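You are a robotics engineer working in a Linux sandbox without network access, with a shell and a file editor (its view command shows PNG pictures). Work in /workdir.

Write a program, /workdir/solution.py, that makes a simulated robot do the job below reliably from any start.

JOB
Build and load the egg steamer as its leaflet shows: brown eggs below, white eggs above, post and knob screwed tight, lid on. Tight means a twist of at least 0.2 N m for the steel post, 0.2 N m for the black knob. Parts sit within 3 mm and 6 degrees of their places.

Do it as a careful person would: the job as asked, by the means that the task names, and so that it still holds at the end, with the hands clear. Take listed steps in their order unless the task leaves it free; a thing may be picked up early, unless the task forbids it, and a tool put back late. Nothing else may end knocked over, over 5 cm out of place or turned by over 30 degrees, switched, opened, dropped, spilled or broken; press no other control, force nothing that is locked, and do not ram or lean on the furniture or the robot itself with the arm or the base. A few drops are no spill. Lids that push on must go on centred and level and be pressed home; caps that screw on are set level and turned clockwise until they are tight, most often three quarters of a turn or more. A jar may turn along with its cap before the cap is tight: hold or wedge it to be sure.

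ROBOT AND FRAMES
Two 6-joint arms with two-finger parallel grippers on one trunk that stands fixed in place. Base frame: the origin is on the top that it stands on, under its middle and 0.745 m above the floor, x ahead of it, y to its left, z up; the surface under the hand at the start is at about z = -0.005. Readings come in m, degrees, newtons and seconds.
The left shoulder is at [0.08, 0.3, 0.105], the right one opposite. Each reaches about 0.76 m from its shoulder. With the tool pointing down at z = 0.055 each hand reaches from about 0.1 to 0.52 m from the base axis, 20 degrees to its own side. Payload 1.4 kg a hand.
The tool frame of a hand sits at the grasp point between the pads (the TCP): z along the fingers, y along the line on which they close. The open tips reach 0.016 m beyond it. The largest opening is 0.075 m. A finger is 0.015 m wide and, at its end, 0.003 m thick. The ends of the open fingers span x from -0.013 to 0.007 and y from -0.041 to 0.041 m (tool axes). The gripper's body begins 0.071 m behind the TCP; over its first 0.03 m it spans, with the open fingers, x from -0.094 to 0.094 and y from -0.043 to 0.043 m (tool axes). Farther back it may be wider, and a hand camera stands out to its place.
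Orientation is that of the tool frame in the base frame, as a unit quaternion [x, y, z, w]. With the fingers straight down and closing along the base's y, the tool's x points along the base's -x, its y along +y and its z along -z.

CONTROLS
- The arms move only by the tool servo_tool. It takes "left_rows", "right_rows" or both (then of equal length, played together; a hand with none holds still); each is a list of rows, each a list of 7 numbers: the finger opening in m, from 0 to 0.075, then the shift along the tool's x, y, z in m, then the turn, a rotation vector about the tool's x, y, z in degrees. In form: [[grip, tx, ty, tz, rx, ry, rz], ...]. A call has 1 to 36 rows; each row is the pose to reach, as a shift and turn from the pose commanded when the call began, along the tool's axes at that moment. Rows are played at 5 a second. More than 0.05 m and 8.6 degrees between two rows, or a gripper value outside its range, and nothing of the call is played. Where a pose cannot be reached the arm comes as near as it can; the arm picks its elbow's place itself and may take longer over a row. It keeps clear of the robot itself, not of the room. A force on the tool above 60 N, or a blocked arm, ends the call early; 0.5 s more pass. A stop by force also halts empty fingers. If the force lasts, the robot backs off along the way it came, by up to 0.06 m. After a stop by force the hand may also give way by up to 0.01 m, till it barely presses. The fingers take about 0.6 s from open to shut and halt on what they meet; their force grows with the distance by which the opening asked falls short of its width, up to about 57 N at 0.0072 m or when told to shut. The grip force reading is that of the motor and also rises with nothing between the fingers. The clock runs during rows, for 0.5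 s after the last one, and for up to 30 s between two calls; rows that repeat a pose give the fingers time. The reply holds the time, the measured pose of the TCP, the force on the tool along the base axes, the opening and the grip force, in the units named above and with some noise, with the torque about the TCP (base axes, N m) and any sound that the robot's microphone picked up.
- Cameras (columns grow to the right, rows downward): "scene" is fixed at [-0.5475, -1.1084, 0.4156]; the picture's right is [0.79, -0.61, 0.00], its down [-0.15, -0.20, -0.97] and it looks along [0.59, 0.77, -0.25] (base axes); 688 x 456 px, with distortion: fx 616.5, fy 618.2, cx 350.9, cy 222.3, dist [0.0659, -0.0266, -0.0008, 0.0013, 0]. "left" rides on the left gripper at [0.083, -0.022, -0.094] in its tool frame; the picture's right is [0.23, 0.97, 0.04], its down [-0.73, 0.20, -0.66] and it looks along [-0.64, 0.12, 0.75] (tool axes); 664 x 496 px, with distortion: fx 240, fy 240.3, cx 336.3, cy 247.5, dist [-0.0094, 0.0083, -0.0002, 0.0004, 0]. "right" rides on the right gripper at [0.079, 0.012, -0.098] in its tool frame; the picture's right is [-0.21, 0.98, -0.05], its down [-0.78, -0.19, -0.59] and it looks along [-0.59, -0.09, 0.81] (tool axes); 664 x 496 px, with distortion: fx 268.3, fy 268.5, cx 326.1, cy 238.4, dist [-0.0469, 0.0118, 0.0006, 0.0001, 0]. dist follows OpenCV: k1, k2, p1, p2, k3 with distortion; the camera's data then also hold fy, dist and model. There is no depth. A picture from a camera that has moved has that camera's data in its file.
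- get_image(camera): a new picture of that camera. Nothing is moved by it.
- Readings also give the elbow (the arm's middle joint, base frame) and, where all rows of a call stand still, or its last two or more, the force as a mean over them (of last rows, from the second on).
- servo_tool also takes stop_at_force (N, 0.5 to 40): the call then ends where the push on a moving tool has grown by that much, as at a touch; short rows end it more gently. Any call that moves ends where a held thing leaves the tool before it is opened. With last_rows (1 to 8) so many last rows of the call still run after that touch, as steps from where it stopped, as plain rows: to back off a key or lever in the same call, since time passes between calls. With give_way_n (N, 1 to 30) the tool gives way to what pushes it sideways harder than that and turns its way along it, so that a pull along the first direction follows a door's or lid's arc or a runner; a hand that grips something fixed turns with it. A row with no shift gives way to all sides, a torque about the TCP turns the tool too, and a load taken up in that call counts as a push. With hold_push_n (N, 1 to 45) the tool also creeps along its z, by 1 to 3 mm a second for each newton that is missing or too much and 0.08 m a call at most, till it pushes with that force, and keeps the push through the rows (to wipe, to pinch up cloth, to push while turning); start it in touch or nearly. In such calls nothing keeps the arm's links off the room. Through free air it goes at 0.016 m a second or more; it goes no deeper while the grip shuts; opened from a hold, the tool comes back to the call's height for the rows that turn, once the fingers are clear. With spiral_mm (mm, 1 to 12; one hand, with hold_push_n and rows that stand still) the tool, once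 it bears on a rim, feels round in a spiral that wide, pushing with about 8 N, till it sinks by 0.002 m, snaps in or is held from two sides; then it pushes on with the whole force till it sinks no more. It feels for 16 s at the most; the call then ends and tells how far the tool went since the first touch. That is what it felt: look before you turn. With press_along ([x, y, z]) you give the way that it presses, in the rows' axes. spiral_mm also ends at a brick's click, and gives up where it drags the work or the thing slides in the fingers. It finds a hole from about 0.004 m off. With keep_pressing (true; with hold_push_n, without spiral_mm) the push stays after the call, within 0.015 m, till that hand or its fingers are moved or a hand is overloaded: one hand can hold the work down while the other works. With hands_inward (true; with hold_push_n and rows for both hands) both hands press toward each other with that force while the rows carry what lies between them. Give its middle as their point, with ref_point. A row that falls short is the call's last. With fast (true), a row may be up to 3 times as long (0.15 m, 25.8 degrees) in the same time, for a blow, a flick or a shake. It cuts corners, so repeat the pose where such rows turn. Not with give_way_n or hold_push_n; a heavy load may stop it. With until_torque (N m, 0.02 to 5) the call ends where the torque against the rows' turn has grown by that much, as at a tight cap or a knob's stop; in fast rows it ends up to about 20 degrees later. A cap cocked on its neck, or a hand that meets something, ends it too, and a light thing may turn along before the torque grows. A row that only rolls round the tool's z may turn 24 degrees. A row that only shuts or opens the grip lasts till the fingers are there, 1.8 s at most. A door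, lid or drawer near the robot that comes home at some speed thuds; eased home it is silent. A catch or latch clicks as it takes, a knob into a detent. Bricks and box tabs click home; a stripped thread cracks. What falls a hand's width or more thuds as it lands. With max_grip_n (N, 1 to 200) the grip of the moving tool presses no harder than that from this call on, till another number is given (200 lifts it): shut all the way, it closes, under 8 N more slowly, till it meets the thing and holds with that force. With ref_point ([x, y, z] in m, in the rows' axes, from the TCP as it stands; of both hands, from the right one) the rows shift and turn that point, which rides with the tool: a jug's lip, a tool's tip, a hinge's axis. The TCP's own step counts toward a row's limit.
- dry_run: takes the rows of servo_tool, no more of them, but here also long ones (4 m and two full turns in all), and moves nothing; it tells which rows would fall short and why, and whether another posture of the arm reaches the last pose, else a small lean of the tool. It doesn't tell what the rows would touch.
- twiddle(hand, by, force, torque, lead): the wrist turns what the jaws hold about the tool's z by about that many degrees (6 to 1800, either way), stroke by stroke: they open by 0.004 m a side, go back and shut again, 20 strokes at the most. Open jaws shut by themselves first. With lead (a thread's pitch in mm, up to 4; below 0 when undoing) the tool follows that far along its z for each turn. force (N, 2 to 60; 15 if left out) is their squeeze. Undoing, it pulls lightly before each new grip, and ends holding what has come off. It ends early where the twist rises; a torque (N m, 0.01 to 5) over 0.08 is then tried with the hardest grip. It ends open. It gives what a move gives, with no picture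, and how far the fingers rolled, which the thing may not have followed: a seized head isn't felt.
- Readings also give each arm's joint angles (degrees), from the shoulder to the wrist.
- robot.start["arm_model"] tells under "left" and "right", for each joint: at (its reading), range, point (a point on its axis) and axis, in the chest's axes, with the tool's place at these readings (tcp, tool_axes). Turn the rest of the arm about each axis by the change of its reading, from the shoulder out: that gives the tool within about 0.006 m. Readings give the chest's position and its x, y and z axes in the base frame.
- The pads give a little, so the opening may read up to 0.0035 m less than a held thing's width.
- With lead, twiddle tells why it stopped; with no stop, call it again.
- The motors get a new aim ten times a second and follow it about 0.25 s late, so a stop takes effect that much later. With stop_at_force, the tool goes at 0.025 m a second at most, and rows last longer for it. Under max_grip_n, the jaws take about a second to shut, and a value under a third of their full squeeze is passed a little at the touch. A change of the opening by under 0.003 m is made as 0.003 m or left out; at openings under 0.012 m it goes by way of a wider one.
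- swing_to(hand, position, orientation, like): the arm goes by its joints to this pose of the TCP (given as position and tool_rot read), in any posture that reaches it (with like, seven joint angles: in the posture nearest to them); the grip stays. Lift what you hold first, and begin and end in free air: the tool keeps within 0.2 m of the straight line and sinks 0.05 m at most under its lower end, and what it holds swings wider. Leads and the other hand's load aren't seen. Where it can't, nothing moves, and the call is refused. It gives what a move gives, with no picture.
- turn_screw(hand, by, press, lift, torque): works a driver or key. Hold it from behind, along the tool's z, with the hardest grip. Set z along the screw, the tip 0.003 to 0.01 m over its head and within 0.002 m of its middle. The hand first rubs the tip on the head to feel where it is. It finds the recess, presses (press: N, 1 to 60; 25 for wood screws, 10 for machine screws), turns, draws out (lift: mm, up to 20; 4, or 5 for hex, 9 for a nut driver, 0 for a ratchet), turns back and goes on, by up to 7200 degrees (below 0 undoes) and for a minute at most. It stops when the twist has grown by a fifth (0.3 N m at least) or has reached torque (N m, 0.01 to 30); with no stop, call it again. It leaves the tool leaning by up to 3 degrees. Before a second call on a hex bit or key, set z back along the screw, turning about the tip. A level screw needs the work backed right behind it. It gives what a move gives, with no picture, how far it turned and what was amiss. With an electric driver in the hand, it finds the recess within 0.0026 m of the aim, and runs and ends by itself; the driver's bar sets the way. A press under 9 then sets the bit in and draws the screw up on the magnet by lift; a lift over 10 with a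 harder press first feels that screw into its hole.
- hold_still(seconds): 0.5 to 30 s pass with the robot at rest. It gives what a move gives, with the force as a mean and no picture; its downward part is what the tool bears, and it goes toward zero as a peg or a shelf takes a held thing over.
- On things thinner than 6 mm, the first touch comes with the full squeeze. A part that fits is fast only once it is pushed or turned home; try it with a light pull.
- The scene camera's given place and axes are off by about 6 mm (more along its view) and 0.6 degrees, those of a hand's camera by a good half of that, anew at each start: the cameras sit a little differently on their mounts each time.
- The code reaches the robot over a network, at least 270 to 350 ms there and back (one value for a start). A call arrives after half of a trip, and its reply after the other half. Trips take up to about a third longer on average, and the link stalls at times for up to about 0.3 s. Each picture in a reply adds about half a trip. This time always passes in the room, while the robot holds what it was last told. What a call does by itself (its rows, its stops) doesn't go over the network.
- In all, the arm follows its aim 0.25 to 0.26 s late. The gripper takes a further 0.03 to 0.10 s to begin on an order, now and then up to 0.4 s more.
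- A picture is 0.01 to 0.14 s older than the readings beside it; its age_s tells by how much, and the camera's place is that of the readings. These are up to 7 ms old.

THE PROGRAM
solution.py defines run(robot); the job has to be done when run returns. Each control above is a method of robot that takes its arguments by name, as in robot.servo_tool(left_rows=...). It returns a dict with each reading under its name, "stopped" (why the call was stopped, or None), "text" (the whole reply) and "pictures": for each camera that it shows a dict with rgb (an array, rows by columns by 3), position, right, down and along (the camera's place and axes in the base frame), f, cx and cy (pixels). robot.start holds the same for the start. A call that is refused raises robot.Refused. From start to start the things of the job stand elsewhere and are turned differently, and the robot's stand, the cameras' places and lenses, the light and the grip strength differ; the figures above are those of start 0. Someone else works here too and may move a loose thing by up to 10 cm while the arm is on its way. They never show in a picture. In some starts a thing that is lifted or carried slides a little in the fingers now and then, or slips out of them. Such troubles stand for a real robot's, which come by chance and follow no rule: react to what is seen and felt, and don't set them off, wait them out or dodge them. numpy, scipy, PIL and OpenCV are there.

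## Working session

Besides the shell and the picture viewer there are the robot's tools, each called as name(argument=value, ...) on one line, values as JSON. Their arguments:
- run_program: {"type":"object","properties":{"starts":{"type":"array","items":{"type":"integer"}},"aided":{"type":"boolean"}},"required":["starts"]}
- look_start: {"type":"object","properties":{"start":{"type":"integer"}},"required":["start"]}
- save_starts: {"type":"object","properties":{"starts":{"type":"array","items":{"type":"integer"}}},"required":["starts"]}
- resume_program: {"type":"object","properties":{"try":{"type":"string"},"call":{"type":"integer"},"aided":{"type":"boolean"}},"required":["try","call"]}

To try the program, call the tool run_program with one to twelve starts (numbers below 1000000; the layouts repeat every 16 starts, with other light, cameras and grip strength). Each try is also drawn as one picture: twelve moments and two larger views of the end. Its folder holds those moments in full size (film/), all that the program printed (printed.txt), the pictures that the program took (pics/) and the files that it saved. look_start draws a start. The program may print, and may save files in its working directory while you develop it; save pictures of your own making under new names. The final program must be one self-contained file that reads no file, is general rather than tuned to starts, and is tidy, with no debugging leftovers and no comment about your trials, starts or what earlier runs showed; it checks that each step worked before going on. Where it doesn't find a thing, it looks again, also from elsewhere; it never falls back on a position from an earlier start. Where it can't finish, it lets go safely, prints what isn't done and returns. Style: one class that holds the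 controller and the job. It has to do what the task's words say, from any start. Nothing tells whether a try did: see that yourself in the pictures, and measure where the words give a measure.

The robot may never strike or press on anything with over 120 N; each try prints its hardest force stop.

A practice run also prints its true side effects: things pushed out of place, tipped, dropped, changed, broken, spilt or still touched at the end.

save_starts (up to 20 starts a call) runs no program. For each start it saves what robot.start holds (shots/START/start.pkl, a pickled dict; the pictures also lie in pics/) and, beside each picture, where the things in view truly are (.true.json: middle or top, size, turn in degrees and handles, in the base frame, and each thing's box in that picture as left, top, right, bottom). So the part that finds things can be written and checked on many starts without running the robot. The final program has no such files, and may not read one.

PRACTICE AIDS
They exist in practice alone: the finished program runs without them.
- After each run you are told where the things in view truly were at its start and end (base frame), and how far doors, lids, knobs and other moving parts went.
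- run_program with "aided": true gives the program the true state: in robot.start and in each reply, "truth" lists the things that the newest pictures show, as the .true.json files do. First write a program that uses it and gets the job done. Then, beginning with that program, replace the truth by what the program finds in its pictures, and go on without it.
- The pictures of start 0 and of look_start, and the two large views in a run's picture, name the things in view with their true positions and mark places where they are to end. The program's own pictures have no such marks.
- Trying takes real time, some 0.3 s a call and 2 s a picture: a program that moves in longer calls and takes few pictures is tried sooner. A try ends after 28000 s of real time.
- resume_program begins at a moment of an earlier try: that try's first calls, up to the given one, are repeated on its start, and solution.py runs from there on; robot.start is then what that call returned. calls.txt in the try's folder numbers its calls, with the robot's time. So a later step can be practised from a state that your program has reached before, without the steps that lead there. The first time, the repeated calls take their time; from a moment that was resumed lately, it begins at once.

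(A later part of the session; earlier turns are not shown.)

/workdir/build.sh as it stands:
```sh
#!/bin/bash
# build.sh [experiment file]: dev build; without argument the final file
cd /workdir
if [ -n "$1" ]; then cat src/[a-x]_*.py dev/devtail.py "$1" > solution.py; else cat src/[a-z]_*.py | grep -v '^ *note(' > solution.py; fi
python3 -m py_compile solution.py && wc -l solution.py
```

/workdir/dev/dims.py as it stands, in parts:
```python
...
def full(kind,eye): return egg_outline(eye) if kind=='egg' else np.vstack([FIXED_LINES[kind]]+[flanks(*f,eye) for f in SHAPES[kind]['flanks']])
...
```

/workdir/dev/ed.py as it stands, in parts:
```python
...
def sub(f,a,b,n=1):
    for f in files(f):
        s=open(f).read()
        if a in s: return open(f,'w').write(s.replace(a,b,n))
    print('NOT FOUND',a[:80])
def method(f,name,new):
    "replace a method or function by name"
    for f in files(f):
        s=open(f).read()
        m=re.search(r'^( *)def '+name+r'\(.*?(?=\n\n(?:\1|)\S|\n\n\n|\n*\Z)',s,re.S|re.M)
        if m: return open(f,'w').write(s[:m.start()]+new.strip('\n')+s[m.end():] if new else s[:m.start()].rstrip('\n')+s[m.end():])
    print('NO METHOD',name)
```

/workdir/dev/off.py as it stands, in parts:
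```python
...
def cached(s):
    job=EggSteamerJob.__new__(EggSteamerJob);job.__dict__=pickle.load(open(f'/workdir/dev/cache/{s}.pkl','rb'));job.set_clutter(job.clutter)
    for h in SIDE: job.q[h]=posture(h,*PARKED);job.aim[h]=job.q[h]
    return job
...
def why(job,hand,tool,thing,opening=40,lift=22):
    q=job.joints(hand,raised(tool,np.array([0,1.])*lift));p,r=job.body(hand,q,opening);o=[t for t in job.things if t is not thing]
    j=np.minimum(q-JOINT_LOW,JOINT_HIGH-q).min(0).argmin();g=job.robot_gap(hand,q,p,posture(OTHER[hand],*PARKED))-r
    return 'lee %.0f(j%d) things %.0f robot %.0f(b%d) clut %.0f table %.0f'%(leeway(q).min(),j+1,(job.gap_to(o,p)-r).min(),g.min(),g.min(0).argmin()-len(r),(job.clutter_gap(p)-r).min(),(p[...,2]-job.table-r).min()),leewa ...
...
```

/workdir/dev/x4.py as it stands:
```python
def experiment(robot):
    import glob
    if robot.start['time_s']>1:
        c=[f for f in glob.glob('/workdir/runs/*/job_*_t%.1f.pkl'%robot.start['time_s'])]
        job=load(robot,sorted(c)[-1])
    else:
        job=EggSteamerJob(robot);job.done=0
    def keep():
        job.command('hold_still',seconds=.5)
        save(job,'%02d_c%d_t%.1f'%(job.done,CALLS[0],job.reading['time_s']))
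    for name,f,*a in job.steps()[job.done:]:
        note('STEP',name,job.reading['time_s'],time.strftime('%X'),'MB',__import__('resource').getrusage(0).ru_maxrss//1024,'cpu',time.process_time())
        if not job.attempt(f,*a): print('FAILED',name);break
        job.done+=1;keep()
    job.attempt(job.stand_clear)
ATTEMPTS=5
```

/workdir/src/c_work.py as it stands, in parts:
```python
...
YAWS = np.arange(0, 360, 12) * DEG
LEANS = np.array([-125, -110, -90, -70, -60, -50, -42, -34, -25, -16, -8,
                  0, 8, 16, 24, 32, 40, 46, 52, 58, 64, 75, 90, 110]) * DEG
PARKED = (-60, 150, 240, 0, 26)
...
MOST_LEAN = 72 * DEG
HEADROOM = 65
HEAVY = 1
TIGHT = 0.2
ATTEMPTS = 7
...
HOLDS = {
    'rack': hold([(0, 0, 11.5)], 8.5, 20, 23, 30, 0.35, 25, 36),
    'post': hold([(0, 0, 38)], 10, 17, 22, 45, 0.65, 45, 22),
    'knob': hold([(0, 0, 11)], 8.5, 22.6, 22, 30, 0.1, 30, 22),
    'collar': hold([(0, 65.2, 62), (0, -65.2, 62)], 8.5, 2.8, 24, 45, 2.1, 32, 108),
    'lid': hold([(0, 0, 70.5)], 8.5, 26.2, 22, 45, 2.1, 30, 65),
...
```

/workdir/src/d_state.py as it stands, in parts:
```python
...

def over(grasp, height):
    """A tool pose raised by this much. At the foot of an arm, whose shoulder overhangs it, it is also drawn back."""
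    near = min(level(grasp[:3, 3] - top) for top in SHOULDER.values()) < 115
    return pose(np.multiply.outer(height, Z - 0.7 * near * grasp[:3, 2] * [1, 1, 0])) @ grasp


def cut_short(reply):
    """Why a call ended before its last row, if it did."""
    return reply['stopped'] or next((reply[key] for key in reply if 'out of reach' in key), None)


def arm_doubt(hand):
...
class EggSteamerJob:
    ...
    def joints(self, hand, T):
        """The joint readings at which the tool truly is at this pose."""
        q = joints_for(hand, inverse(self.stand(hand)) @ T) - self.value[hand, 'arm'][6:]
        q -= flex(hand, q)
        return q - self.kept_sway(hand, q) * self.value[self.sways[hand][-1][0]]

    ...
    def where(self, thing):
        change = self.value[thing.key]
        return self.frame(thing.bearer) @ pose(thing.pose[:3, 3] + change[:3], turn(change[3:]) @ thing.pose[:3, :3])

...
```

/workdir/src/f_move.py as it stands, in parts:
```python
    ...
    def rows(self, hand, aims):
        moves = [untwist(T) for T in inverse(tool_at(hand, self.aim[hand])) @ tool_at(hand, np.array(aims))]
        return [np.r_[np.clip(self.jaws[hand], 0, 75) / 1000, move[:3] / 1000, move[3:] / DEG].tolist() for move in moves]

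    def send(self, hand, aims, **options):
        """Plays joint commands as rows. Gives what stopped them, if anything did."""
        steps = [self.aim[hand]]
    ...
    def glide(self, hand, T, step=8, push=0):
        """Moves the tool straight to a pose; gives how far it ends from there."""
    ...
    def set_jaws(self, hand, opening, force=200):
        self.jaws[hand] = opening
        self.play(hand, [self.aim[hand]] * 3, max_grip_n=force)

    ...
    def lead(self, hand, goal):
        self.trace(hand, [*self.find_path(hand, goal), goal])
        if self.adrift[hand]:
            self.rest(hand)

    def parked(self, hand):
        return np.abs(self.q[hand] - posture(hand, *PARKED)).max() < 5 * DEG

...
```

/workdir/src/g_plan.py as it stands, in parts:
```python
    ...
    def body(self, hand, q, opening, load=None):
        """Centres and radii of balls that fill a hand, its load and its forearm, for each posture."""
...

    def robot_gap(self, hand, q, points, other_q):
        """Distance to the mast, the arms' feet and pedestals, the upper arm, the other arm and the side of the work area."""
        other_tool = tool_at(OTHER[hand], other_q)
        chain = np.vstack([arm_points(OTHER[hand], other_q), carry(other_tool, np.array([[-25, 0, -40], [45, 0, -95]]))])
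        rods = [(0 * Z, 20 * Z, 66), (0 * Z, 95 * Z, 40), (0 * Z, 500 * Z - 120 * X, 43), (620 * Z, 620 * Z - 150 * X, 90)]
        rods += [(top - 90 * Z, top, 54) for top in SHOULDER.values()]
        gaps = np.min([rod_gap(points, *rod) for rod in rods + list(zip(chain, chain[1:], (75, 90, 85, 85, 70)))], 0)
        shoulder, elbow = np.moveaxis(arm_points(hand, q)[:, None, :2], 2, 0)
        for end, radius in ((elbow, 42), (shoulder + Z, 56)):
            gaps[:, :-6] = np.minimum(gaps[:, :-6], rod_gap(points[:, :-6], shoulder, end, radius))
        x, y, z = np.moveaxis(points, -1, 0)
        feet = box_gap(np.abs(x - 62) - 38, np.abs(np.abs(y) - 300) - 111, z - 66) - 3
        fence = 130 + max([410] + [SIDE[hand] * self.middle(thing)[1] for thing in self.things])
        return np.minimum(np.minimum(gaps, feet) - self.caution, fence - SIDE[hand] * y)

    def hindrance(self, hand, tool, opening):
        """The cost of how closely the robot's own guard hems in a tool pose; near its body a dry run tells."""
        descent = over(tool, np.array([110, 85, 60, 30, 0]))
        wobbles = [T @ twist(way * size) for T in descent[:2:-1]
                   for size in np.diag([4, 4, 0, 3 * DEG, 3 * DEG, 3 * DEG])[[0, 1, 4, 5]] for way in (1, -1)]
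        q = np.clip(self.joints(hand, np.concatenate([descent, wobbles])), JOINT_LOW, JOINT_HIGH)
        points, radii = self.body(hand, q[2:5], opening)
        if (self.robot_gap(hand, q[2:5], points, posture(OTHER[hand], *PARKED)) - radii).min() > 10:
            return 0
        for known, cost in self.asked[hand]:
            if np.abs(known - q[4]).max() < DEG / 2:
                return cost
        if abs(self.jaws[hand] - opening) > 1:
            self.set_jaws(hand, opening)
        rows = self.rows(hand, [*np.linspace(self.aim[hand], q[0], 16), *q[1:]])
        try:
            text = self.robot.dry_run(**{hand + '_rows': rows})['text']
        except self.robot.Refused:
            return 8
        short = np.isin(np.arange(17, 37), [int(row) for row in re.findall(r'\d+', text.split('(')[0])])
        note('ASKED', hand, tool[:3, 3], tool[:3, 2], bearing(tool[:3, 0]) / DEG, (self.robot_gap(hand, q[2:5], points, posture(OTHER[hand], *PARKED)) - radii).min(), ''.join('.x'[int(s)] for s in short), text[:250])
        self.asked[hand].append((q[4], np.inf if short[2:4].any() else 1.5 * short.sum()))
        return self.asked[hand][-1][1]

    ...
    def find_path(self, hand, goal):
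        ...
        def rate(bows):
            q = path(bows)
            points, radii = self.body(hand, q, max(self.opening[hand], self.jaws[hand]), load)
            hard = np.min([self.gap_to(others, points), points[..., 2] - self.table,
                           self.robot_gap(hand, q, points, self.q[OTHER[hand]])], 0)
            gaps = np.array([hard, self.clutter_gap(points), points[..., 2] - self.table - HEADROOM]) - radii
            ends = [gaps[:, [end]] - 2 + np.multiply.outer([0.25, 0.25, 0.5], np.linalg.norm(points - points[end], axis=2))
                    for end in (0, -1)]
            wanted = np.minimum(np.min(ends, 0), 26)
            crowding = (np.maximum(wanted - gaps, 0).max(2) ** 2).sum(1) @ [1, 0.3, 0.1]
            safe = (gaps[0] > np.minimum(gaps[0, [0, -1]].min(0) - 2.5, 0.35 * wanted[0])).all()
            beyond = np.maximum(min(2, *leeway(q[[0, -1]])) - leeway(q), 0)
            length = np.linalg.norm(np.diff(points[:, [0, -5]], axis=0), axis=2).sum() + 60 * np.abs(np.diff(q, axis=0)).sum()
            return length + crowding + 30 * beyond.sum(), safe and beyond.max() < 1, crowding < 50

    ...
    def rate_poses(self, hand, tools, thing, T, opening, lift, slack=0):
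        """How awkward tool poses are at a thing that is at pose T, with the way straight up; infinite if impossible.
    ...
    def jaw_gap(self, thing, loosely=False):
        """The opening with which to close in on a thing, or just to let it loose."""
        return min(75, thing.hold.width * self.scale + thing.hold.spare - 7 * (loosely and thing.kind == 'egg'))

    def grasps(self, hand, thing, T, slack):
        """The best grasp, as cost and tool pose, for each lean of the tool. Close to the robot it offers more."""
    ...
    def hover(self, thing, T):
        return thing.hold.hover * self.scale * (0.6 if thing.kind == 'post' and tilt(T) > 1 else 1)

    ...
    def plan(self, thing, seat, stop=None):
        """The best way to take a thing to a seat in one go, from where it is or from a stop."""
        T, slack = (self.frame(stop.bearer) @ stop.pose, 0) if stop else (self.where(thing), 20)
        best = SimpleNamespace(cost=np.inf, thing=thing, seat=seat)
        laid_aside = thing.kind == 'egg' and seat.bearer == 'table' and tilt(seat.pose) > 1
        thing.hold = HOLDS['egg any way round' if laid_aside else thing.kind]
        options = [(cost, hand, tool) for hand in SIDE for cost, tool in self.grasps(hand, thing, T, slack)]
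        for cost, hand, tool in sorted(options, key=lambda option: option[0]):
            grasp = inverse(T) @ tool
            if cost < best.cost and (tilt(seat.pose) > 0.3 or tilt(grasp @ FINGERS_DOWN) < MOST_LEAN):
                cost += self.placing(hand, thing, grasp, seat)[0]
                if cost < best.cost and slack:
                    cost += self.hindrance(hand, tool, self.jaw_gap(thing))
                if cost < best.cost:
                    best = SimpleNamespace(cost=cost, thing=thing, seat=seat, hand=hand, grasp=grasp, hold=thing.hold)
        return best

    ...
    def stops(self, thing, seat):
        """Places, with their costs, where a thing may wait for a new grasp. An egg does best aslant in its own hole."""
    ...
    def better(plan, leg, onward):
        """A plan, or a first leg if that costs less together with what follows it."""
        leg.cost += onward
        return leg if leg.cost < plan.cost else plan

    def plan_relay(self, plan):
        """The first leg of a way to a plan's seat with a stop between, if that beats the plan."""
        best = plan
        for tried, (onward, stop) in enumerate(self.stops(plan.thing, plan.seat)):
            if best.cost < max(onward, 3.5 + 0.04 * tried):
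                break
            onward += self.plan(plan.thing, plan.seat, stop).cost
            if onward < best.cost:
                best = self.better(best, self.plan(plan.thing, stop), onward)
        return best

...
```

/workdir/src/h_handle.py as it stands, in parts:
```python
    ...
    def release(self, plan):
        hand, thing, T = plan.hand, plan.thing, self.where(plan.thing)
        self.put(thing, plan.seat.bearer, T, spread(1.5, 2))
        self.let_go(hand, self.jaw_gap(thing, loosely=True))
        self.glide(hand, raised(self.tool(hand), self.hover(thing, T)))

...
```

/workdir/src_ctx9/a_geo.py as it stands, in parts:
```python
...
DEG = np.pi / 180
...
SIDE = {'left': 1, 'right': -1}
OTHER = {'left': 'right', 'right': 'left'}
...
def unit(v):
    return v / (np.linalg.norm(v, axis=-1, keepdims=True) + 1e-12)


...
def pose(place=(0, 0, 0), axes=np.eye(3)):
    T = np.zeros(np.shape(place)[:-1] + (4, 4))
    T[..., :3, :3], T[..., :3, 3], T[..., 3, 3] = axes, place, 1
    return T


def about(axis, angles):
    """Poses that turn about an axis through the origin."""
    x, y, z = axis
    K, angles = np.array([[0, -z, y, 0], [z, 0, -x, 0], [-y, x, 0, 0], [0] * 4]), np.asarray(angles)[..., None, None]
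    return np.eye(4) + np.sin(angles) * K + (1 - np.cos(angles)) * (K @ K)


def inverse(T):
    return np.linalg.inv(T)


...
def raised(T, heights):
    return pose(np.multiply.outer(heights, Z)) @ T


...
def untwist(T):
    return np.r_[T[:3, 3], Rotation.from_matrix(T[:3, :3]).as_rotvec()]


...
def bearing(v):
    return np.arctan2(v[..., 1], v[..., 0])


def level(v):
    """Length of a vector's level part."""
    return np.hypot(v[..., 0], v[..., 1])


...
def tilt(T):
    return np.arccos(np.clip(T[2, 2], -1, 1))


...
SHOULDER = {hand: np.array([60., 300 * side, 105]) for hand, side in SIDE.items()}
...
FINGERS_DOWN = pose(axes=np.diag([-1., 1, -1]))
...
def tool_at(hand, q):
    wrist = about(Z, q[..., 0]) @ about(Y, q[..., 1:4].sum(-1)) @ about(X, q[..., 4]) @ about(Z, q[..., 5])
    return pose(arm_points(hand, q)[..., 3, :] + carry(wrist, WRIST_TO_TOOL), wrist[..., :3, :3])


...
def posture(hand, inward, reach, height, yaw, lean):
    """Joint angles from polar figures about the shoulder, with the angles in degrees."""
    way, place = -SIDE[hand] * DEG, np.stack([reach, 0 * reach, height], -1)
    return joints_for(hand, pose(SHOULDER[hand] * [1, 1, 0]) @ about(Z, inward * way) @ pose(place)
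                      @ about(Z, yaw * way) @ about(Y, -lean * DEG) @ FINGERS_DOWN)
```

```bash
cd /workdir && grep -h "ASKED left" runs/055_start527/notes.txt | grep " xxxx" | sed -e 's/left hand would fall short: row//' -e 's/, 1[0-9], .*, 36 (/.. (/' | cut -c1-230 | sort -t']' -k3 | awk 'NR%3==0' | head -24; grep -h "^269 \|^607 " runs/055_start527/notes.txt | cut -c1-500
```

```text
389 ASKED left [ 24.78 173.68  23.65] [ 0.14  0.03 -0.99] 14.23 -4.70 xxxxxxxxxxxxxxxxxxxx  13.. (row 13: the arm would meet the robot's body; short by 0.007 m and 3.0 degrees; no clear posture reaches the last pose from
684 ASKED left [ 24.5  173.45  24.9 ] [-0.39 -0.1  -0.91] 14.64 -16.78 xxxxxxxxxxxxxxxxxxxx  13.. (row 13: joint 6 at its end (1 is at the shoulder); short by 0.006 m and 186.0 degrees; no clear posture reaches the last p
525 ASKED left [ 22.11 173.72  22.42] [ 0.67  0.03 -0.74] 2.22 -13.12 xxxxxxxxxxxxxxxxxxxx  9.. (row 9: the arm would meet the robot's body; short by 0.012 m and 4.0 degrees; no clear posture reaches the 
607 ASKED left [ 25.62 173.74  23.9 ] [ 0.  0. -1.] 2.63 -11.13 xxxxxxxxxxxxxxxxxxxx  13.. (row 13: joint 6 at its end (1 is at the shoulder); short by 0.005 m and 179.0 degrees; no clear posture reaches the last p
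380 ASKED left [ 24.8  173.61  23.65] [ 0.13  0.05 -0.99] 20.23 -1.28 xxxxxxxxxxxxxxxxxxxx  14.. (row 14: the arm would meet the robot's body; short by 0.021 m and 9.0 degrees; no clear posture reaches the last pose from her
642 ASKED left [ 24.53 173.33  24.9 ] [-0.38 -0.14 -0.91] 20.64 -12.51 xxxxxxxxxxxxxxxxxxxx  13.. (row 13: joint 6 at its end (1 is at the shoulder); short by 0.006 m and 191.0 degrees; no clear posture reaches the last p
265 ASKED left [ 24.73 173.61  23.6 ] [ 0.13  0.06 -0.99] 25.47 1.76 xxxxxxxxxxxxxxxxxxxx  12.. (row 12: the arm would meet the robot's body; short by 0.006 m and 4.0 degrees; no clear posture reaches the last pose 
520 ASKED left [ 22.95 172.61  22.85] [ 0.5   0.25 -0.83] 26.22 0.99 xxxxxxxxxxxxxxxxxxxx  10.. (row 10: the arm would meet the robot's body; short by 0.006 m and 2.0 degrees; no clear posture reaches the la
396 ASKED left [ 21.72 172.01  23.17] [ 0.12  0.06 -0.99] 26.23 1.34 xxxxxxxxxxxxxxxxxxxx  14.. (row 14: the arm would meet the robot's body; short by 0.02 m and 8.0 degrees; no clear posture reaches the last pose from here
708 ASKED left [ 23.12 172.49  23.05] [ 0.5   0.25 -0.83] 26.63 1.05 xxxxxxxxxxxxxxxxxxxx  11.. (row 11: the arm would meet the robot's body; short by 0.005 m and 5.0 degrees; no clear posture reaches the last p
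709 ASKED left [ 20.53 171.19  21.09] [ 0.5   0.25 -0.83] 26.63 3.64 xxxxxxxxxxxxxxxxxxxx  11.. (row 11: the arm would meet the robot's body; short by 0.006 m and 6.0 degrees; no clear posture reaches the last p
621 ASKED left [ 24.58 173.22  24.9 ] [-0.36 -0.18 -0.91] 26.64 -8.25 xxxxxxxxxxxxxxxxxxxx  14.. (row 14: joint 4, 6 at its end (1 is at the shoulder); short by 0.006 m and 183.0 degrees; no clear posture reaches the last po
282 ASKED left [ 24.19 173.19  23.46] [ 0.24  0.14 -0.96] 31.47 3.51 xxxxxxxxxxxxxxxxxxxx  12.. (row 12: the arm would meet the robot's body; short by 0.016 m and 12.0 degrees; no clear posture reaches the last pose
522 ASKED left [ 22.63 172.06  22.42] [ 0.57  0.36 -0.74] 32.22 3.89 xxxxxxxxxxxxxxxxxxxx  10.. (row 10: the arm would meet the robot's body; short by 0.005 m and 2.0 degrees; no clear posture reaches the la
705 ASKED left [ 23.27 172.23  23.05] [ 0.47  0.3  -0.83] 32.63 -0.02 xxxxxxxxxxxxxxxxxxxx  12.. (row 12: the arm would meet the robot's body; short by 0.015 m and 15.0 degrees; no clear posture reaches the last pose
710 ASKED left [ 22.8  171.94  22.62] [ 0.56  0.36 -0.74] 32.63 3.57 xxxxxxxxxxxxxxxxxxxx  11.. (row 11: the arm would meet the robot's body; short by 0.009 m and 8.0 degrees; no clear posture reaches the last p
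663 ASKED left [ 26.07 174.03  24.98] [-0.54 -0.35 -0.77] 32.64 -13.19 xxxxxxxxxxxxxxxxxxxx  14.. (row 14: the arm would meet the robot's body; short by 0.006 m and 199.0 degrees; no clear posture reaches the last pose from h
645 ASKED left [ 24.64 173.11  24.9 ] [-0.34 -0.22 -0.91] 32.64 -9.72 xxxxxxxxxxxxxxxxxxxx  14.. (row 14: joint 6 at its end (1 is at the shoulder); short by 0.006 m and 189.0 degrees; no clear posture reaches the last pose 
422 ASKED left [ 21.73 170.91  22.54] [ 0.22  0.17 -0.96] 38.23 -0.89 xxxxxxxxxxxxxxxxxxxx  11.. (row 11: the arm would meet the robot's body; short by 0.006 m and 2.0 degrees; another posture of the arm reaches 
565 ASKED left [ 24.54 172.88  23.71] [ 0.22  0.17 -0.96] 38.63 -1.22 xxxxxxxxxxxxxxxxxxxx  14.. (row 14: joint 6 at its end (1 is at the shoulder); short by 0.006 m and 199.0 degrees; another posture of the arm reaches the 
307 ASKED left [ 21.23 173.37  23.11] [ 0.14  0.02 -0.99] 7.47 -5.04 xxxxxxxxxxxxxxxxxxxx  11.. (row 11: the arm would meet the robot's body; short by 0.009 m and 7.0 degrees; no clear posture reaches the last p
420 ASKED left [ 21.34 173.25  23.17] [ 0.14  0.02 -0.99] 8.23 -4.70 xxxxxxxxxxxxxxxxxxxx  13.. (row 13: the arm would meet the robot's body; short by 0.015 m and 7.0 degrees; no clear posture reaches the last pose from
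409 ASKED left [ 24.09 173.65  23.51] [ 0.27  0.04 -0.96] 8.23 -8.36 xxxxxxxxxxxxxxxxxxxx  10.. (row 10: the arm would meet the robot's body; short by 0.011 m and 4.0 degrees; no clear posture reaches the la
673 ASKED left [ 26.98 173.95  23.71] [-0.27 -0.04 -0.96] 8.64 -16.70 xxxxxxxxxxxxxxxxxxxx  13.. (row 13: joint 6 at its end (1 is at the shoulder); short by 0.005 m and 180.0 degrees; no clear posture reaches the last p
269 EXTRA dry_run {'left hand would fall short': "row 12, 13, 14, 15, 16, 17, 18, 19, 20, 21, 22, 23, 24, 25, 26, 27, 28, 29, 30, 31, 32, 33, 34, 35, 36 (row 12: the arm would meet the robot's body; short by 0.01 m and 9.0 degrees; no clear posture reaches the last pose from here)"}
269 ASKED left [ 24.71 173.68  23.6 ] [ 0.13  0.05 -0.99] 19.47 -1.61 xxxxxxxxxxxxxxxxxxxx left hand would fall short: row 12, 13, 14, 15, 16, 17, 18, 19, 20, 21, 22, 23, 24, 25, 26, 27, 28, 29, 30, 31, 32, 33, 34, 35, 36 (row 12: the arm would meet the robot's body; short by 0.01 m and 9.0 degrees; no clear posture reaches the last pose f
607 EXTRA dry_run {'left hand would fall short': 'row 13, 14, 15, 16, 17, 18, 19, 20, 21, 22, 23, 24, 25, 26, 27, 28, 29, 30, 31, 32, 33, 34, 35, 36 (row 13: joint 6 at its end (1 is at the shoulder); short by 0.005 m and 179.0 degrees; no clear posture reaches the last pose from here)'}
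607 ASKED left [ 25.62 173.74  23.9 ] [ 0.  0. -1.] 2.63 -11.13 xxxxxxxxxxxxxxxxxxxx left hand would fall short: row 13, 14, 15, 16, 17, 18, 19, 20, 21, 22, 23, 24, 25, 26, 27, 28, 29, 30, 31, 32, 33, 34, 35, 36 (row 13: joint 6 at its end (1 is at the shoulder); short by 0.005 m and 179.0 degrees; no clear posture reaches the last p
```

```bash
cd /workdir && cp -r src src_ctx10 && grep -n "PARKED\|parked(\|\.park(" src/*.py && sed -n 1,130p src/a_geo.py
```

```text
src/c_work.py:11:PARKED = (-60, 150, 240, 0, 26)
src/f_move.py:152:    def parked(self, hand):
src/f_move.py:153:        return np.abs(self.q[hand] - posture(hand, *PARKED)).max() < 5 * DEG
src/f_move.py:157:        self.park(OTHER[hand])
src/f_move.py:161:        if not self.parked(hand):
src/f_move.py:162:            self.lead(hand, posture(hand, *PARKED))
src/g_plan.py:63:        if (self.robot_gap(hand, q[2:5], points, posture(OTHER[hand], *PARKED)) - radii).min() > 10:
src/g_plan.py:76:        note('ASKED', hand, tool[:3, 3], tool[:3, 2], bearing(tool[:3, 0]) / DEG, (self.robot_gap(hand, q[2:5], points, posture(OTHER[hand], *PARKED)) - radii).min(), ''.join('.x'[int(s)] for s in short), text[:250])
src/g_plan.py:85:                        self.robot_gap(hand, q, points, posture(OTHER[hand], *PARKED))], 0) - radii).min(1)
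src/g_plan.py:156:        guard = self.robot_gap(hand, q, points, posture(OTHER[hand], *PARKED))
src/h_handle.py:11:            self.park(hand)
src/i_job.py:187:        if not self.parked(hand):
src/i_job.py:228:            self.park(hand)
"""Builds and loads the egg steamer. Lengths are in mm and angles in radians unless named otherwise."""
import itertools
import re
import zlib
from types import SimpleNamespace

import cv2
import numpy as np
from scipy import ndimage
from scipy.optimize import linear_sum_assignment
from scipy.spatial.transform import Rotation

DEG = np.pi / 180
X, Y, Z = np.eye(3)
SIDE = {'left': 1, 'right': -1}
OTHER = {'left': 'right', 'right': 'left'}


# ---------------------------------------------------------------- poses and arm geometry

def unit(v):
    return v / (np.linalg.norm(v, axis=-1, keepdims=True) + 1e-12)


def turn(vector):
    return cv2.Rodrigues(np.asarray(vector, float))[0]


def pose(place=(0, 0, 0), axes=np.eye(3)):
    T = np.zeros(np.shape(place)[:-1] + (4, 4))
    T[..., :3, :3], T[..., :3, 3], T[..., 3, 3] = axes, place, 1
    return T


def about(axis, angles):
    """Poses that turn about an axis through the origin."""
    x, y, z = axis
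    K, angles = np.array([[0, -z, y, 0], [z, 0, -x, 0], [-y, x, 0, 0], [0] * 4]), np.asarray(angles)[..., None, None]
    return np.eye(4) + np.sin(angles) * K + (1 - np.cos(angles)) * (K @ K)


def inverse(T):
    return np.linalg.inv(T)


def swung(T, place, angles):
    """A pose turned about the plumb line through a place."""
    return pose(place) @ about(Z, angles) @ pose(-place) @ T


def raised(T, heights):
    return pose(np.multiply.outer(heights, Z)) @ T


def twist(v):
    return pose(v[:3], turn(v[3:6]))


def untwist(T):
    return np.r_[T[:3, 3], Rotation.from_matrix(T[:3, :3]).as_rotvec()]


def carry(T, points):
    return points @ np.swapaxes(T[..., :3, :3], -1, -2) + (T[..., None, :3, 3] if points.ndim > 1 else T[..., :3, 3])


def bearing(v):
    return np.arctan2(v[..., 1], v[..., 0])


def level(v):
    """Length of a vector's level part."""
    return np.hypot(v[..., 0], v[..., 1])


def wrap(angle, period=2 * np.pi):
    return (angle + period / 2) % period - period / 2


def tilt(T):
    return np.arccos(np.clip(T[2, 2], -1, 1))


def apart(A, B):
    return level(A[:3, 3] - B[:3, 3])


SHOULDER = {hand: np.array([60., 300 * side, 105]) for hand, side in SIDE.items()}
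LINKS = SHOULDER_LINK, UPPER_ARM, FOREARM, WRIST_LINK = 20, 264, 252.2, 74
ELBOW_BEND = 13.77 * DEG
WRIST_TO_TOOL = np.array([44, 0, 166.3])
JOINT_LOW = np.array([-147.8, -87.8, 20, -87.8, -87.8, -117.8]) * DEG
JOINT_HIGH = np.array([147.8, 117.8, 175, 87.8, 87.8, 117.8]) * DEG
FINGERS_DOWN = pose(axes=np.diag([-1., 1, -1]))


def arm_points(hand, q):
    """Shoulder, elbow and the two wrist joints."""
    slopes = np.cumsum(q[..., :4] * [0, 1, 1, 1], -1) + [np.pi / 2, 0, -ELBOW_BEND, 0]
    out, up = np.cumsum(LINKS * np.sin(slopes), -1), np.cumsum(LINKS * np.cos(slopes), -1)
    return SHOULDER[hand] + np.stack([out * np.cos(q[..., :1]), out * np.sin(q[..., :1]), up], -1)


def tool_at(hand, q):
    wrist = about(Z, q[..., 0]) @ about(Y, q[..., 1:4].sum(-1)) @ about(X, q[..., 4]) @ about(Z, q[..., 5])
    return pose(arm_points(hand, q)[..., 3, :] + carry(wrist, WRIST_TO_TOOL), wrist[..., :3, :3])


def joints_for(hand, T):
    """Elbow-up joint angles for a tool pose; beyond the reach the elbow comes out straight."""
    wrist = carry(T, -WRIST_TO_TOOL) - SHOULDER[hand]
    M = about(Z, -bearing(wrist)) @ T
    slope = np.arctan2(M[..., 0, 2], M[..., 2, 2]) % (2 * np.pi)
    out, up = level(wrist) - SHOULDER_LINK - WRIST_LINK * np.sin(slope), wrist[..., 2] - WRIST_LINK * np.cos(slope)
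    bend = np.arccos(np.clip((out ** 2 + up ** 2 - UPPER_ARM ** 2 - FOREARM ** 2) / (2 * UPPER_ARM * FOREARM), -1, 1))
    lift = np.arctan2(out, up) - np.arctan2(FOREARM * np.sin(bend), UPPER_ARM + FOREARM * np.cos(bend))
    return np.stack([bearing(wrist), lift, bend + ELBOW_BEND, slope - lift - bend - ELBOW_BEND,
                     -np.arcsin(np.clip(M[..., 1, 2], -1, 1)), np.arctan2(M[..., 1, 0], M[..., 1, 1])], -1)


def leeway(q):
    """Degrees left to the nearest joint limit."""
    return np.minimum(q - JOINT_LOW, JOINT_HIGH - q).min(-1) / DEG


def posture(hand, inward, reach, height, yaw, lean):
    """Joint angles from polar figures about the shoulder, with the angles in degrees."""
    way, place = -SIDE[hand] * DEG, np.stack([reach, 0 * reach, height], -1)
    return joints_for(hand, pose(SHOULDER[hand] * [1, 1, 0]) @ about(Z, inward * way) @ pose(place)
                      @ about(Z, yaw * way) @ about(Y, -lean * DEG) @ FINGERS_DOWN)
```

```bash
cd /workdir && cat dev/ed.py && PYTHONPATH=dev python3 - <<'EOF'
from ed import *
sub('c_w',"PARKED = (-60, 150, 240, 0, 26)\n","DODGES = [(0, 0), (3.5, 0), (3.5, 8), (3.5, -8), (0, 18), (0, -18)]\n")
sub('d','''def over(grasp, height):
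    """A tool pose raised by this much. At the foot of an arm, whose shoulder overhangs it, it is also drawn back."""
    near = min(level(grasp[:3, 3] - top) for top in SHOULDER.values()) < 115
    return pose(np.multiply.outer(height, Z - 0.7 * near * grasp[:3, 2] * [1, 1, 0])) @ grasp
''','''def over(grasp, height):
    """A tool pose drawn up along its pads. At the foot of an arm, whose shoulder overhangs it, it is also drawn back."""
    near = min(level(grasp[:3, 3] - top) for top in SHOULDER.values()) < 115
    way = Z - 0.7 * near * grasp[:3, 2] * [1, 1, 0]
    return pose(np.multiply.outer(height, way - grasp[:3, 1] * (way @ grasp[:3, 1]))) @ grasp


def parking(hand, spot=300 * X):
    """How an arm waits while the other one works at a spot: swung outward, unless its elbow would then overhang that."""
    return posture(hand, 0 if spot[0] < 90 and SIDE[hand] * spot[1] > 60 else -60, 150, 240, 0, 26)
''')
sub('f','''        moves = [untwist(T) for T in inverse(tool_at(hand, self.aim[hand])) @ tool_at(hand, np.array(aims))]
''','''        moves = [untwist(T) for T in inverse(tool_at(hand, self.aim[hand])) @ tool_at(hand, np.array(aims))]
        for last, move in zip(moves, moves[1:]):
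            if last[3:] @ move[3:] < -4:
                move[3:] -= 2 * np.pi * unit(move[3:])
''')
sub('f','''        return np.abs(self.q[hand] - posture(hand, *PARKED)).max() < 5 * DEG

    def travel(self, hand, goal):
        """Takes a hand to a posture, with the other one out of its way."""
        self.park(OTHER[hand])
        self.lead(hand, goal)

    def park(self, hand):
        if not self.parked(hand):
            self.lead(hand, posture(hand, *PARKED))
''','''        return np.abs(self.q[hand] - parking(hand))[1:].max() < 5 * DEG

    def park(self, hand):
        if not self.parked(hand):
            self.lead(hand, parking(hand))

    def make_way(self, hand, goal):
        """Gets the other arm out of a hand's way to a posture."""
        other, waiting = OTHER[hand], parking(OTHER[hand], tool_at(hand, goal)[:3, 3])
        if np.abs(self.q[other] - waiting).max() > 5 * DEG:
            if self.parked(other):
                self.park(hand)
            self.lead(other, waiting)

    def travel(self, hand, goal):
        self.make_way(hand, goal)
        self.lead(hand, goal)
''')
sub('g','''    def robot_gap(self, hand, q, points, other_q):
        """Distance to the mast, the arms' feet and pedestals, the upper arm, the other arm and the side of the work area."""
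''','''    def robot_gap(self, hand, q, points, waiting=True):
        """Distance to the mast, the arms' feet and pedestals, the upper arm, the other arm and the side of the work area."""
        other_q = parking(OTHER[hand], points[:, 0].mean(0)) if waiting else self.q[OTHER[hand]]
''')
sub('g',"        if (self.robot_gap(hand, q[2:5], points, posture(OTHER[hand], *PARKED)) - radii).min() > 10:","        if (self.robot_gap(hand, q[2:5], points) - radii).min() > 15:")
sub('g',"(self.robot_gap(hand, q[2:5], points, posture(OTHER[hand], *PARKED)) - radii).min(), ''","(self.robot_gap(hand, q[2:5], points) - radii).min(), ''")
sub('g',"self.robot_gap(hand, q, points, posture(OTHER[hand], *PARKED))], 0)","self.robot_gap(hand, q, points)], 0)")
sub('g',"guard = self.robot_gap(hand, q, points, posture(OTHER[hand], *PARKED))","guard = self.robot_gap(hand, q, points)")
sub('g',"self.robot_gap(hand, q, points, self.q[OTHER[hand]])], 0)","self.robot_gap(hand, q, points, waiting=False)], 0)")
sub('g','''        if abs(self.jaws[hand] - opening) > 1:
            self.set_jaws(hand, opening)
        rows = self.rows(hand, [*np.linspace(self.aim[hand], q[0], 16), *q[1:]])
''','''        self.make_way(hand, q[4])
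        if abs(self.jaws[hand] - opening) > 1:
            self.set_jaws(hand, opening)
        aloft = np.r_[q[0, 0], parking(hand)[1:5], q[0, 5]]
        rows = self.rows(hand, [*np.linspace(self.aim[hand], aloft, 9), *np.linspace(aloft, q[0], 8)[1:], *q[1:]])
''')
method('g','grasps','''    def grasps(self, thing, T, slack):
        """The best grasps, as cost, hand and tool pose, for each lean of the tool.

        Close to the robot it offers more, and takes an egg off centre or with the jaws aslant."""
        grip, lying, hemmed = thing.hold, tilt(T) > 20 * DEG, slack and T[0, 3] < 200
        squared = T @ about(Z, bearing(T[2])) if grip is HOLDS[thing.kind] else pose(T[:3, 3])
        leaning = (pose(grip.points[:, None] * self.scale) @ about(Y, -LEANS) @ FINGERS_DOWN).reshape(-1, 1, 4, 4)
        yaws, found = np.r_[YAWS, YAWS + YAWS[1] / 2] if hemmed else YAWS, []
        dodges = DODGES[:1] if thing.kind != 'egg' or not hemmed else DODGES[:2] if T[0, 3] > 90 else DODGES
        for hand, (off_centre, slant) in itertools.product(SIDE, dodges):
            tools = squared @ about(Z, yaws) @ leaning @ about(X, slant * DEG) @ pose((-off_centre, 0, -grip.depth))
            askew = np.abs(tools[..., 2, 1])
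            tried = (tools[..., 2, 2] < -0.4) & (askew < (0.45 if thing.kind == 'egg' else 0.1))
            costs = np.full(tried.shape, np.inf)
            costs[tried] = self.rate_poses(hand, tools[tried], thing, T, self.jaw_gap(thing), self.hover(thing, T), slack)
            costs += 6 * askew * lying + 2 * (1 + tools[..., 2, 2]) + off_centre / 2 + abs(slant) / 4
            found += [(row[i], hand, poses[i]) for row, poses in zip(costs, tools) for i in row.argsort()[:8 if hemmed else 1]]
        return sorted((grasp for grasp in found if np.isfinite(grasp[0])), key=lambda grasp: grasp[0])
''')
sub('g','''        options = [(cost, hand, tool) for hand in SIDE for cost, tool in self.grasps(hand, thing, T, slack)]
        for cost, hand, tool in sorted(options, key=lambda option: option[0]):
''','''        for cost, hand, tool in self.grasps(thing, T, slack):
''')
sub('h',"self.glide(hand, raised(self.tool(hand), self.hover(thing, T)))","self.glide(hand, over(self.tool(hand), self.hover(thing, T)))")
EOF
grep -n "PARKED" dev/devtail.py dev/x4.py src/*; grep -h "STEP" runs/05[2-5]_*/notes.txt | awk '{print $NF}' | head -0; cd dev; python3 - <<'EOF'
import glob,re
for f in sorted(glob.glob('/workdir/runs/0[45]*/notes.txt')):
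    L=[l.split() for l in open(f) if ' STEP ' in l and 'cpu' in l]
    if len(L)<3: continue
    d=[(float(b[-1])-float(a[-1]),' '.join(a[2:-6])) for a,b in zip(L,L[1:])][1:]
    print(f.split('/')[-2],'%.0f'%float(L[-1][-1]),['%.0f %s'%x for x in sorted(d)[::-1][:2]], sum(' ASKED ' in l for l in open(f)))
EOF
```

```text
import glob,re
def files(f): return [f] if '/' in f else sorted(glob.glob(f'/workdir/src/{f}*.py'))+sorted(glob.glob('/workdir/src/*.py'))
def sub(f,a,b,n=1):
    for f in files(f):
        s=open(f).read()
        if a in s: return open(f,'w').write(s.replace(a,b,n))
    print('NOT FOUND',a[:80])
def method(f,name,new):
    "replace a method or function by name"
    for f in files(f):
        s=open(f).read()
        m=re.search(r'^( *)def '+name+r'\(.*?(?=\n\n(?:\1|)\S|\n\n\n|\n*\Z)',s,re.S|re.M)
        if m: return open(f,'w').write(s[:m.start()]+new.strip('\n')+s[m.end():] if new else s[:m.start()].rstrip('\n')+s[m.end():])
    print('NO METHOD',name)
043_start103 162 ['23 a brown egg', '11 standing the white eggs upright'] 32
043_start108 231 ['74 setting the post on its stud', '13 a brown egg'] 7
043_start110 149 ['10 standing the white eggs upright', '9 a brown egg'] 2
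043_start91 144 ['11 a white egg', '9 setting the post on its stud'] 10
043_start94 151 ['11 standing the white eggs upright', '10 setting the knob on the post'] 2
043_start98 154 ['12 setting the post on its stud', '11 standing the white eggs upright'] 4
051_start300 196 ['27 setting the post on its stud', '13 a brown egg'] 5
051_start302 153 ["13 finding the lower rack's holes", '8 setting the post on its stud'] 3
051_start403 180 ['11 a white egg', '8 setting the knob on the post'] 188
051_start404 160 ['15 a brown egg', '10 a brown egg'] 7
051_start406 211 ['35 setting the post on its stud', '14 standing the brown eggs upright'] 11
051_start409 171 ['20 a brown egg', '10 a white egg'] 5
053_start403 209 ['10 standing the white eggs upright'] 27
054_start499 364 ['200 a white egg', '25 setting the post on its stud'] 17
054_start501 174 ['18 setting the post on its stud', '13 a white egg'] 5
054_start503 142 ['12 a brown egg', '8 a white egg'] 99
054_start504 236 ['39 a white egg', '22 a brown egg'] 4
054_start505 154 ['13 standing the brown eggs upright', '11 standing the white eggs upright'] 14
054_start509 153 ['13 a brown egg', '9 a white egg'] 6
055_start499 804 ['658 a white egg', '15 a white egg'] 17
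055_start512 152 ['11 setting the post on its stud', '10 a brown egg'] 1
055_start513 162 ['16 a brown egg', '10 a brown egg'] 2
055_start514 159 ['12 standing the white eggs upright', '9 setting the post on its stud'] 19
055_start523 190 ['19 a brown egg', '11 a white egg'] 4
055_start527 107 ['16 a brown egg', '11 a brown egg'] 388
```

```bash
cd /workdir && PYTHONPATH=dev python3 - <<'EOF'
from ed import *
sub('g','''        points, radii = self.body(hand, q[2:5], opening)
        if (self.robot_gap(hand, q[2:5], points) - radii).min() > 15:''','''        points, radii = self.body(hand, self.joints(hand, tool_at(hand, q[2:5])), opening)
        if (self.robot_gap(hand, q[2:5], points) - radii).min() > 10:''')
sub('g','''"""The cost of how closely the robot's own guard hems in a tool pose; near its body a dry run tells."""''','''"""The cost of how closely the robot's guard, which goes by the readings, hems in a tool pose. Dry runs tell it."""''')
method('g','plan_relay','''    def least_cost(self, thing):
        """What the easiest grasp of a thing costs, wherever it is to go."""
        least, T = np.inf, self.where(thing)
        for name in [thing.kind] + ['egg any way round'] * bool(thing.kind == 'egg' and tilt(T) > 1):
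            thing.hold = HOLDS[name]
            for cost, hand, tool in self.grasps(thing, T, SLACK):
                if cost < least:
                    least = min(least, cost + self.hindrance(hand, tool, self.jaw_gap(thing)))
        return least

    def plan_relay(self, plan):
        """The first leg of a way to a plan's seat with a stop between, if that beats the plan."""
        best, least = plan, self.least_cost(plan.thing)
        for tried, (onward, stop) in enumerate(self.stops(plan.thing, plan.seat)):
            if best.cost <= least + max(onward, 3 + 0.04 * tried):
                break
            onward += self.plan(plan.thing, plan.seat, stop).cost
            if least + onward < best.cost:
                best = self.better(best, self.plan(plan.thing, stop), onward)
        return best
''')
sub('g',"else (self.where(thing), 20)","else (self.where(thing), SLACK)")
sub('c_w',"HEADROOM = 65\n","HEADROOM = 65\nSLACK = 20\n")
EOF
sed -i 's/posture(OTHER\[hand\],\*PARKED)/True/; s/posture(h,\*PARKED)/parking(h)/' dev/off.py; ./build.sh dev/x4.py; ls runs/055_start527/calls.txt
```

```text
2274 solution.pyls: cannot access 'runs/055_start527/calls.txt': No such file or directory
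```

run_program(starts=[527,499,543,559], aided=true)

```text
start 527: the program ran to its end; ended at 1963 s after 982 calls; force stops 0; side effects: none; picture: runs/058_start527/film.png
truly, at the start (base frame, m): steamer base middle [0.302, 0.018, 0.022], turned -100.0 degrees; egg rack middle [0.21, -0.15, 0.0], turned -5.0 degrees; glass collar middle [0.434, -0.16, 0.032], turned -174.0 degrees; egg rack middle [0.517, 0.375, 0.0], turned 160.0 degrees; glass lid middle [0.464, 0.033, 0.033], turned 87.0 degrees; brown egg middle [0.145, 0.119, 0.02], turned -137.0 degrees; brown egg middle [0.121, 0.221, 0.02], turned 169.0 degrees; brown egg middle [0.026, 0.174, 0.02], turned 146.0 degrees; white egg middle [0.431, 0.191, 0.02], turned 167.0 degrees; white egg middle [0.166, 0.025, 0.02], turned 148.0 degrees; white egg middle [0.151, 0.343, 0.02], turned 96.0 degrees; steel post middle [0.31, -0.323, 0.002], turned 135.0 degrees; black knob middle [0.191, -0.244, 0.005], turned 131.0 degrees; egg holder middle [0.289, 0.293, 0.0], turned -96.0 degrees; purple topping pot middle [0.324, -0.494, 0.017], turned 75.0 degrees; red topping pot middle [0.216, -0.517, 0.017], turned 86.0 degrees
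truly, at the end (base frame, m): steamer base middle [0.302, 0.017, 0.022], turned -99.0 degrees; egg rack middle [0.301, 0.018, 0.104], turned 71.0 degrees; glass collar middle [0.302, 0.017, 0.065], turned -142.0 degrees; egg rack middle [0.302, 0.017, 0.034], turned 82.0 degrees; glass lid middle [0.302, 0.018, 0.139], turned 87.0 degrees; white egg middle [0.294, 0.055, 0.117], turned 139.0 degrees; white egg middle [0.338, 0.005, 0.117], turned 159.0 degrees; white egg middle [0.272, -0.007, 0.117], turned -140.0 degrees; black knob middle [0.302, 0.017, 0.125], turned -106.0 degrees; yellow topping pot middle [0.192, -0.396, 0.017], turned 124.0 degrees; red topping pot middle [0.216, -0.517, 0.017], turned 86.0 degrees; green topping pot middle [0.214, -0.619, 0.017], turned 59.0 degrees; blue topping pot middle [0.281, -0.573, 0.017], turned 64.0 degrees; purple topping pot middle [0.324, -0.494, 0.017], turned 75.0 degrees; egg holder middle [0.289, 0.293, 0.0], turned -96.0 degrees; bamboo turntable middle [0.448, -0.573, 0.008], turned -65.0 degrees
Trouble: the left hand was stopped: row 1 (row 1: the arm would meet the robot's body; short by 0.015 m and 0.0 degrees)
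Trouble: the left hand was stopped: row 1 (row 1: the arm would meet the robot's body; short by 0.025 m and 0.0 degrees)
Trouble: the right hand was stopped: row 1 (row 1: the arm would meet the robot's body; short by 0.012 m and 1.0 degrees)

start 499: the program ran to its end; ended at 2863 s after 966 calls; force stops 0; side effects: none; picture: runs/058_start499/film.png
truly, at the start (base frame, m): steamer base middle [0.212, -0.042, 0.022], turned -42.0 degrees; egg rack middle [0.25, -0.307, 0.001], turned -88.0 degrees; glass collar middle [0.459, -0.336, 0.032], turned 69.0 degrees; egg rack middle [0.484, 0.066, 0.001], turned 16.0 degrees; glass lid middle [0.45, -0.113, 0.033], turned -178.0 degrees; brown egg middle [0.325, 0.311, 0.021], turned 76.0 degrees; brown egg middle [0.485, 0.223, 0.021], turned -109.0 degrees; brown egg middle [0.345, 0.081, 0.027], turned 18.0 degrees; white egg middle [0.14, -0.291, 0.014], turned 167.0 degrees; white egg middle [0.196, 0.147, 0.021], turned 179.0 degrees; white egg middle [0.278, 0.086, 0.027], turned 158.0 degrees; steel post middle [0.262, -0.465, 0.003], turned -53.0 degrees; black knob middle [0.203, -0.163, 0.006], turned 110.0 degrees; egg holder middle [0.316, 0.151, 0.002], turned -94.0 degrees; purple topping pot middle [0.294, -0.563, 0.019], turned 125.0 degrees; yellow topping pot middle [0.208, -0.511, 0.019], turned 35.0 degrees
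truly, at the end (base frame, m): steamer base middle [0.212, -0.042, 0.022], turned -43.0 degrees; egg rack middle [0.212, -0.042, 0.034], turned -103.0 degrees; glass collar middle [0.211, -0.041, 0.063], turned 136.0 degrees; egg rack middle [0.212, -0.042, 0.101], turned 12.0 degrees; glass lid middle [0.21, -0.04, 0.134], turned -136.0 degrees; brown egg middle [0.237, -0.015, 0.046], turned 47.0 degrees; white egg middle [0.177, -0.031, 0.114], turned -77.0 degrees; white egg middle [0.239, -0.018, 0.114], turned 162.0 degrees; white egg middle [0.219, -0.078, 0.114], turned -162.0 degrees; black knob middle [0.212, -0.042, 0.121], turned -45.0 degrees; yellow topping pot middle [0.208, -0.511, 0.019], turned 35.0 degrees; purple topping pot middle [0.294, -0.563, 0.019], turned 125.0 degrees; red topping pot middle [0.212, -0.674, 0.019], turned 58.0 degrees; green topping pot middle [0.219, -0.721, 0.019], turned 87.0 degrees; blue topping pot middle [0.281, -0.714, 0.019], turned 42.0 degrees; egg holder middle [0.317, 0.151, 0.002], turned -94.0 degrees
Trouble: neither hand can take the white egg
Trouble: the white egg has slipped

start 543: the program ran to its end; ended at 2031 s after 922 calls; force stops 0; side effects: none; picture: runs/058_start543/film.png
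truly, at the start (base frame, m): steamer base middle [0.302, 0.018, 0.022], turned -100.0 degrees; egg rack middle [0.21, -0.15, 0.0], turned -5.0 degrees; glass collar middle [0.434, -0.16, 0.032], turned -174.0 degrees; egg rack middle [0.517, 0.375, 0.0], turned 160.0 degrees; glass lid middle [0.464, 0.033, 0.033], turned 87.0 degrees; brown egg middle [0.145, 0.119, 0.02], turned -137.0 degrees; brown egg middle [0.121, 0.221, 0.02], turned 169.0 degrees; brown egg middle [0.026, 0.174, 0.02], turned 146.0 degrees; white egg middle [0.431, 0.191, 0.02], turned 167.0 degrees; white egg middle [0.166, 0.025, 0.02], turned 148.0 degrees; white egg middle [0.151, 0.343, 0.02], turned 96.0 degrees; steel post middle [0.311, -0.325, 0.002], turned 135.0 degrees; black knob middle [0.191, -0.244, 0.005], turned 131.0 degrees; egg holder middle [0.289, 0.293, 0.0], turned -96.0 degrees; purple topping pot middle [0.324, -0.494, 0.017], turned 75.0 degrees; red topping pot middle [0.216, -0.517, 0.017], turned 86.0 degrees
truly, at the end (base frame, m): steamer base middle [0.302, 0.018, 0.022], turned -100.0 degrees; egg rack middle [0.302, 0.018, 0.104], turned -49.0 degrees; glass collar middle [0.303, 0.018, 0.065], turned -135.0 degrees; egg rack middle [0.302, 0.018, 0.034], turned 81.0 degrees; glass lid middle [0.303, 0.018, 0.139], turned 86.0 degrees; brown egg middle [0.277, -0.012, 0.047], turned 127.0 degrees; white egg middle [0.338, 0.006, 0.117], turned 171.0 degrees; white egg middle [0.273, -0.006, 0.117], turned -158.0 degrees; white egg middle [0.295, 0.056, 0.117], turned 110.0 degrees; black knob middle [0.302, 0.018, 0.125], turned 21.0 degrees; yellow topping pot middle [0.192, -0.396, 0.017], turned 124.0 degrees; red topping pot middle [0.216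, -0.517, 0.017], turned 86.0 degrees; green topping pot middle [0.214, -0.619, 0.017], turned 59.0 degrees; blue topping pot middle [0.281, -0.573, 0.017], turned 64.0 degrees; purple topping pot middle [0.324, -0.494, 0.017], turned 75.0 degrees; egg holder middle [0.289, 0.293, 0.0], turned -96.0 degrees

start 559: the program ran to its end; ended at 1993 s after 1031 calls; force stops 0; side effects: none; picture: runs/058_start559/film.png
truly, at the start (base frame, m): steamer base middle [0.302, 0.018, 0.022], turned -100.0 degrees; egg rack middle [0.21, -0.15, 0.0], turned -5.0 degrees; glass collar middle [0.434, -0.16, 0.032], turned -174.0 degrees; egg rack middle [0.517, 0.375, 0.0], turned 160.0 degrees; glass lid middle [0.464, 0.033, 0.033], turned 87.0 degrees; brown egg middle [0.145, 0.119, 0.02], turned -137.0 degrees; brown egg middle [0.121, 0.221, 0.02], turned 169.0 degrees; brown egg middle [0.026, 0.174, 0.02], turned 146.0 degrees; white egg middle [0.431, 0.191, 0.02], turned 167.0 degrees; white egg middle [0.166, 0.025, 0.02], turned 148.0 degrees; white egg middle [0.151, 0.343, 0.02], turned 96.0 degrees; steel post middle [0.31, -0.323, 0.002], turned 135.0 degrees; black knob middle [0.191, -0.244, 0.005], turned 131.0 degrees; egg holder middle [0.289, 0.293, 0.0], turned -96.0 degrees; purple topping pot middle [0.324, -0.494, 0.017], turned 75.0 degrees; red topping pot middle [0.216, -0.517, 0.017], turned 86.0 degrees
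truly, at the end (base frame, m): steamer base middle [0.303, 0.018, 0.022], turned -100.0 degrees; egg rack middle [0.303, 0.018, 0.104], turned 72.0 degrees; glass collar middle [0.302, 0.018, 0.065], turned -146.0 degrees; egg rack middle [0.302, 0.018, 0.034], turned 79.0 degrees; glass lid middle [0.302, 0.018, 0.139], turned 90.0 degrees; brown egg middle [0.277, -0.011, 0.047], turned 116.0 degrees; white egg middle [0.339, 0.007, 0.117], turned 162.0 degrees; white egg middle [0.274, -0.007, 0.117], turned -156.0 degrees; white egg middle [0.295, 0.056, 0.117], turned 113.0 degrees; black knob middle [0.303, 0.018, 0.125], turned 25.0 degrees; yellow topping pot middle [0.192, -0.396, 0.017], turned 124.0 degrees; red topping pot middle [0.216, -0.517, 0.017], turned 86.0 degrees; green topping pot middle [0.214, -0.619, 0.017], turned 59.0 degrees; blue topping pot middle [0.281, -0.573, 0.017], turned 64.0 degrees; purple topping pot middle [0.324, -0.494, 0.017], turned 75.0 degrees; egg holder middle [0.289, 0.293, 0.0], turned -96.0 degrees
Trouble: the left hand was stopped: row 1 (row 1: the arm would meet the robot's body; short by 0.025 m and 0.0 degrees)
```

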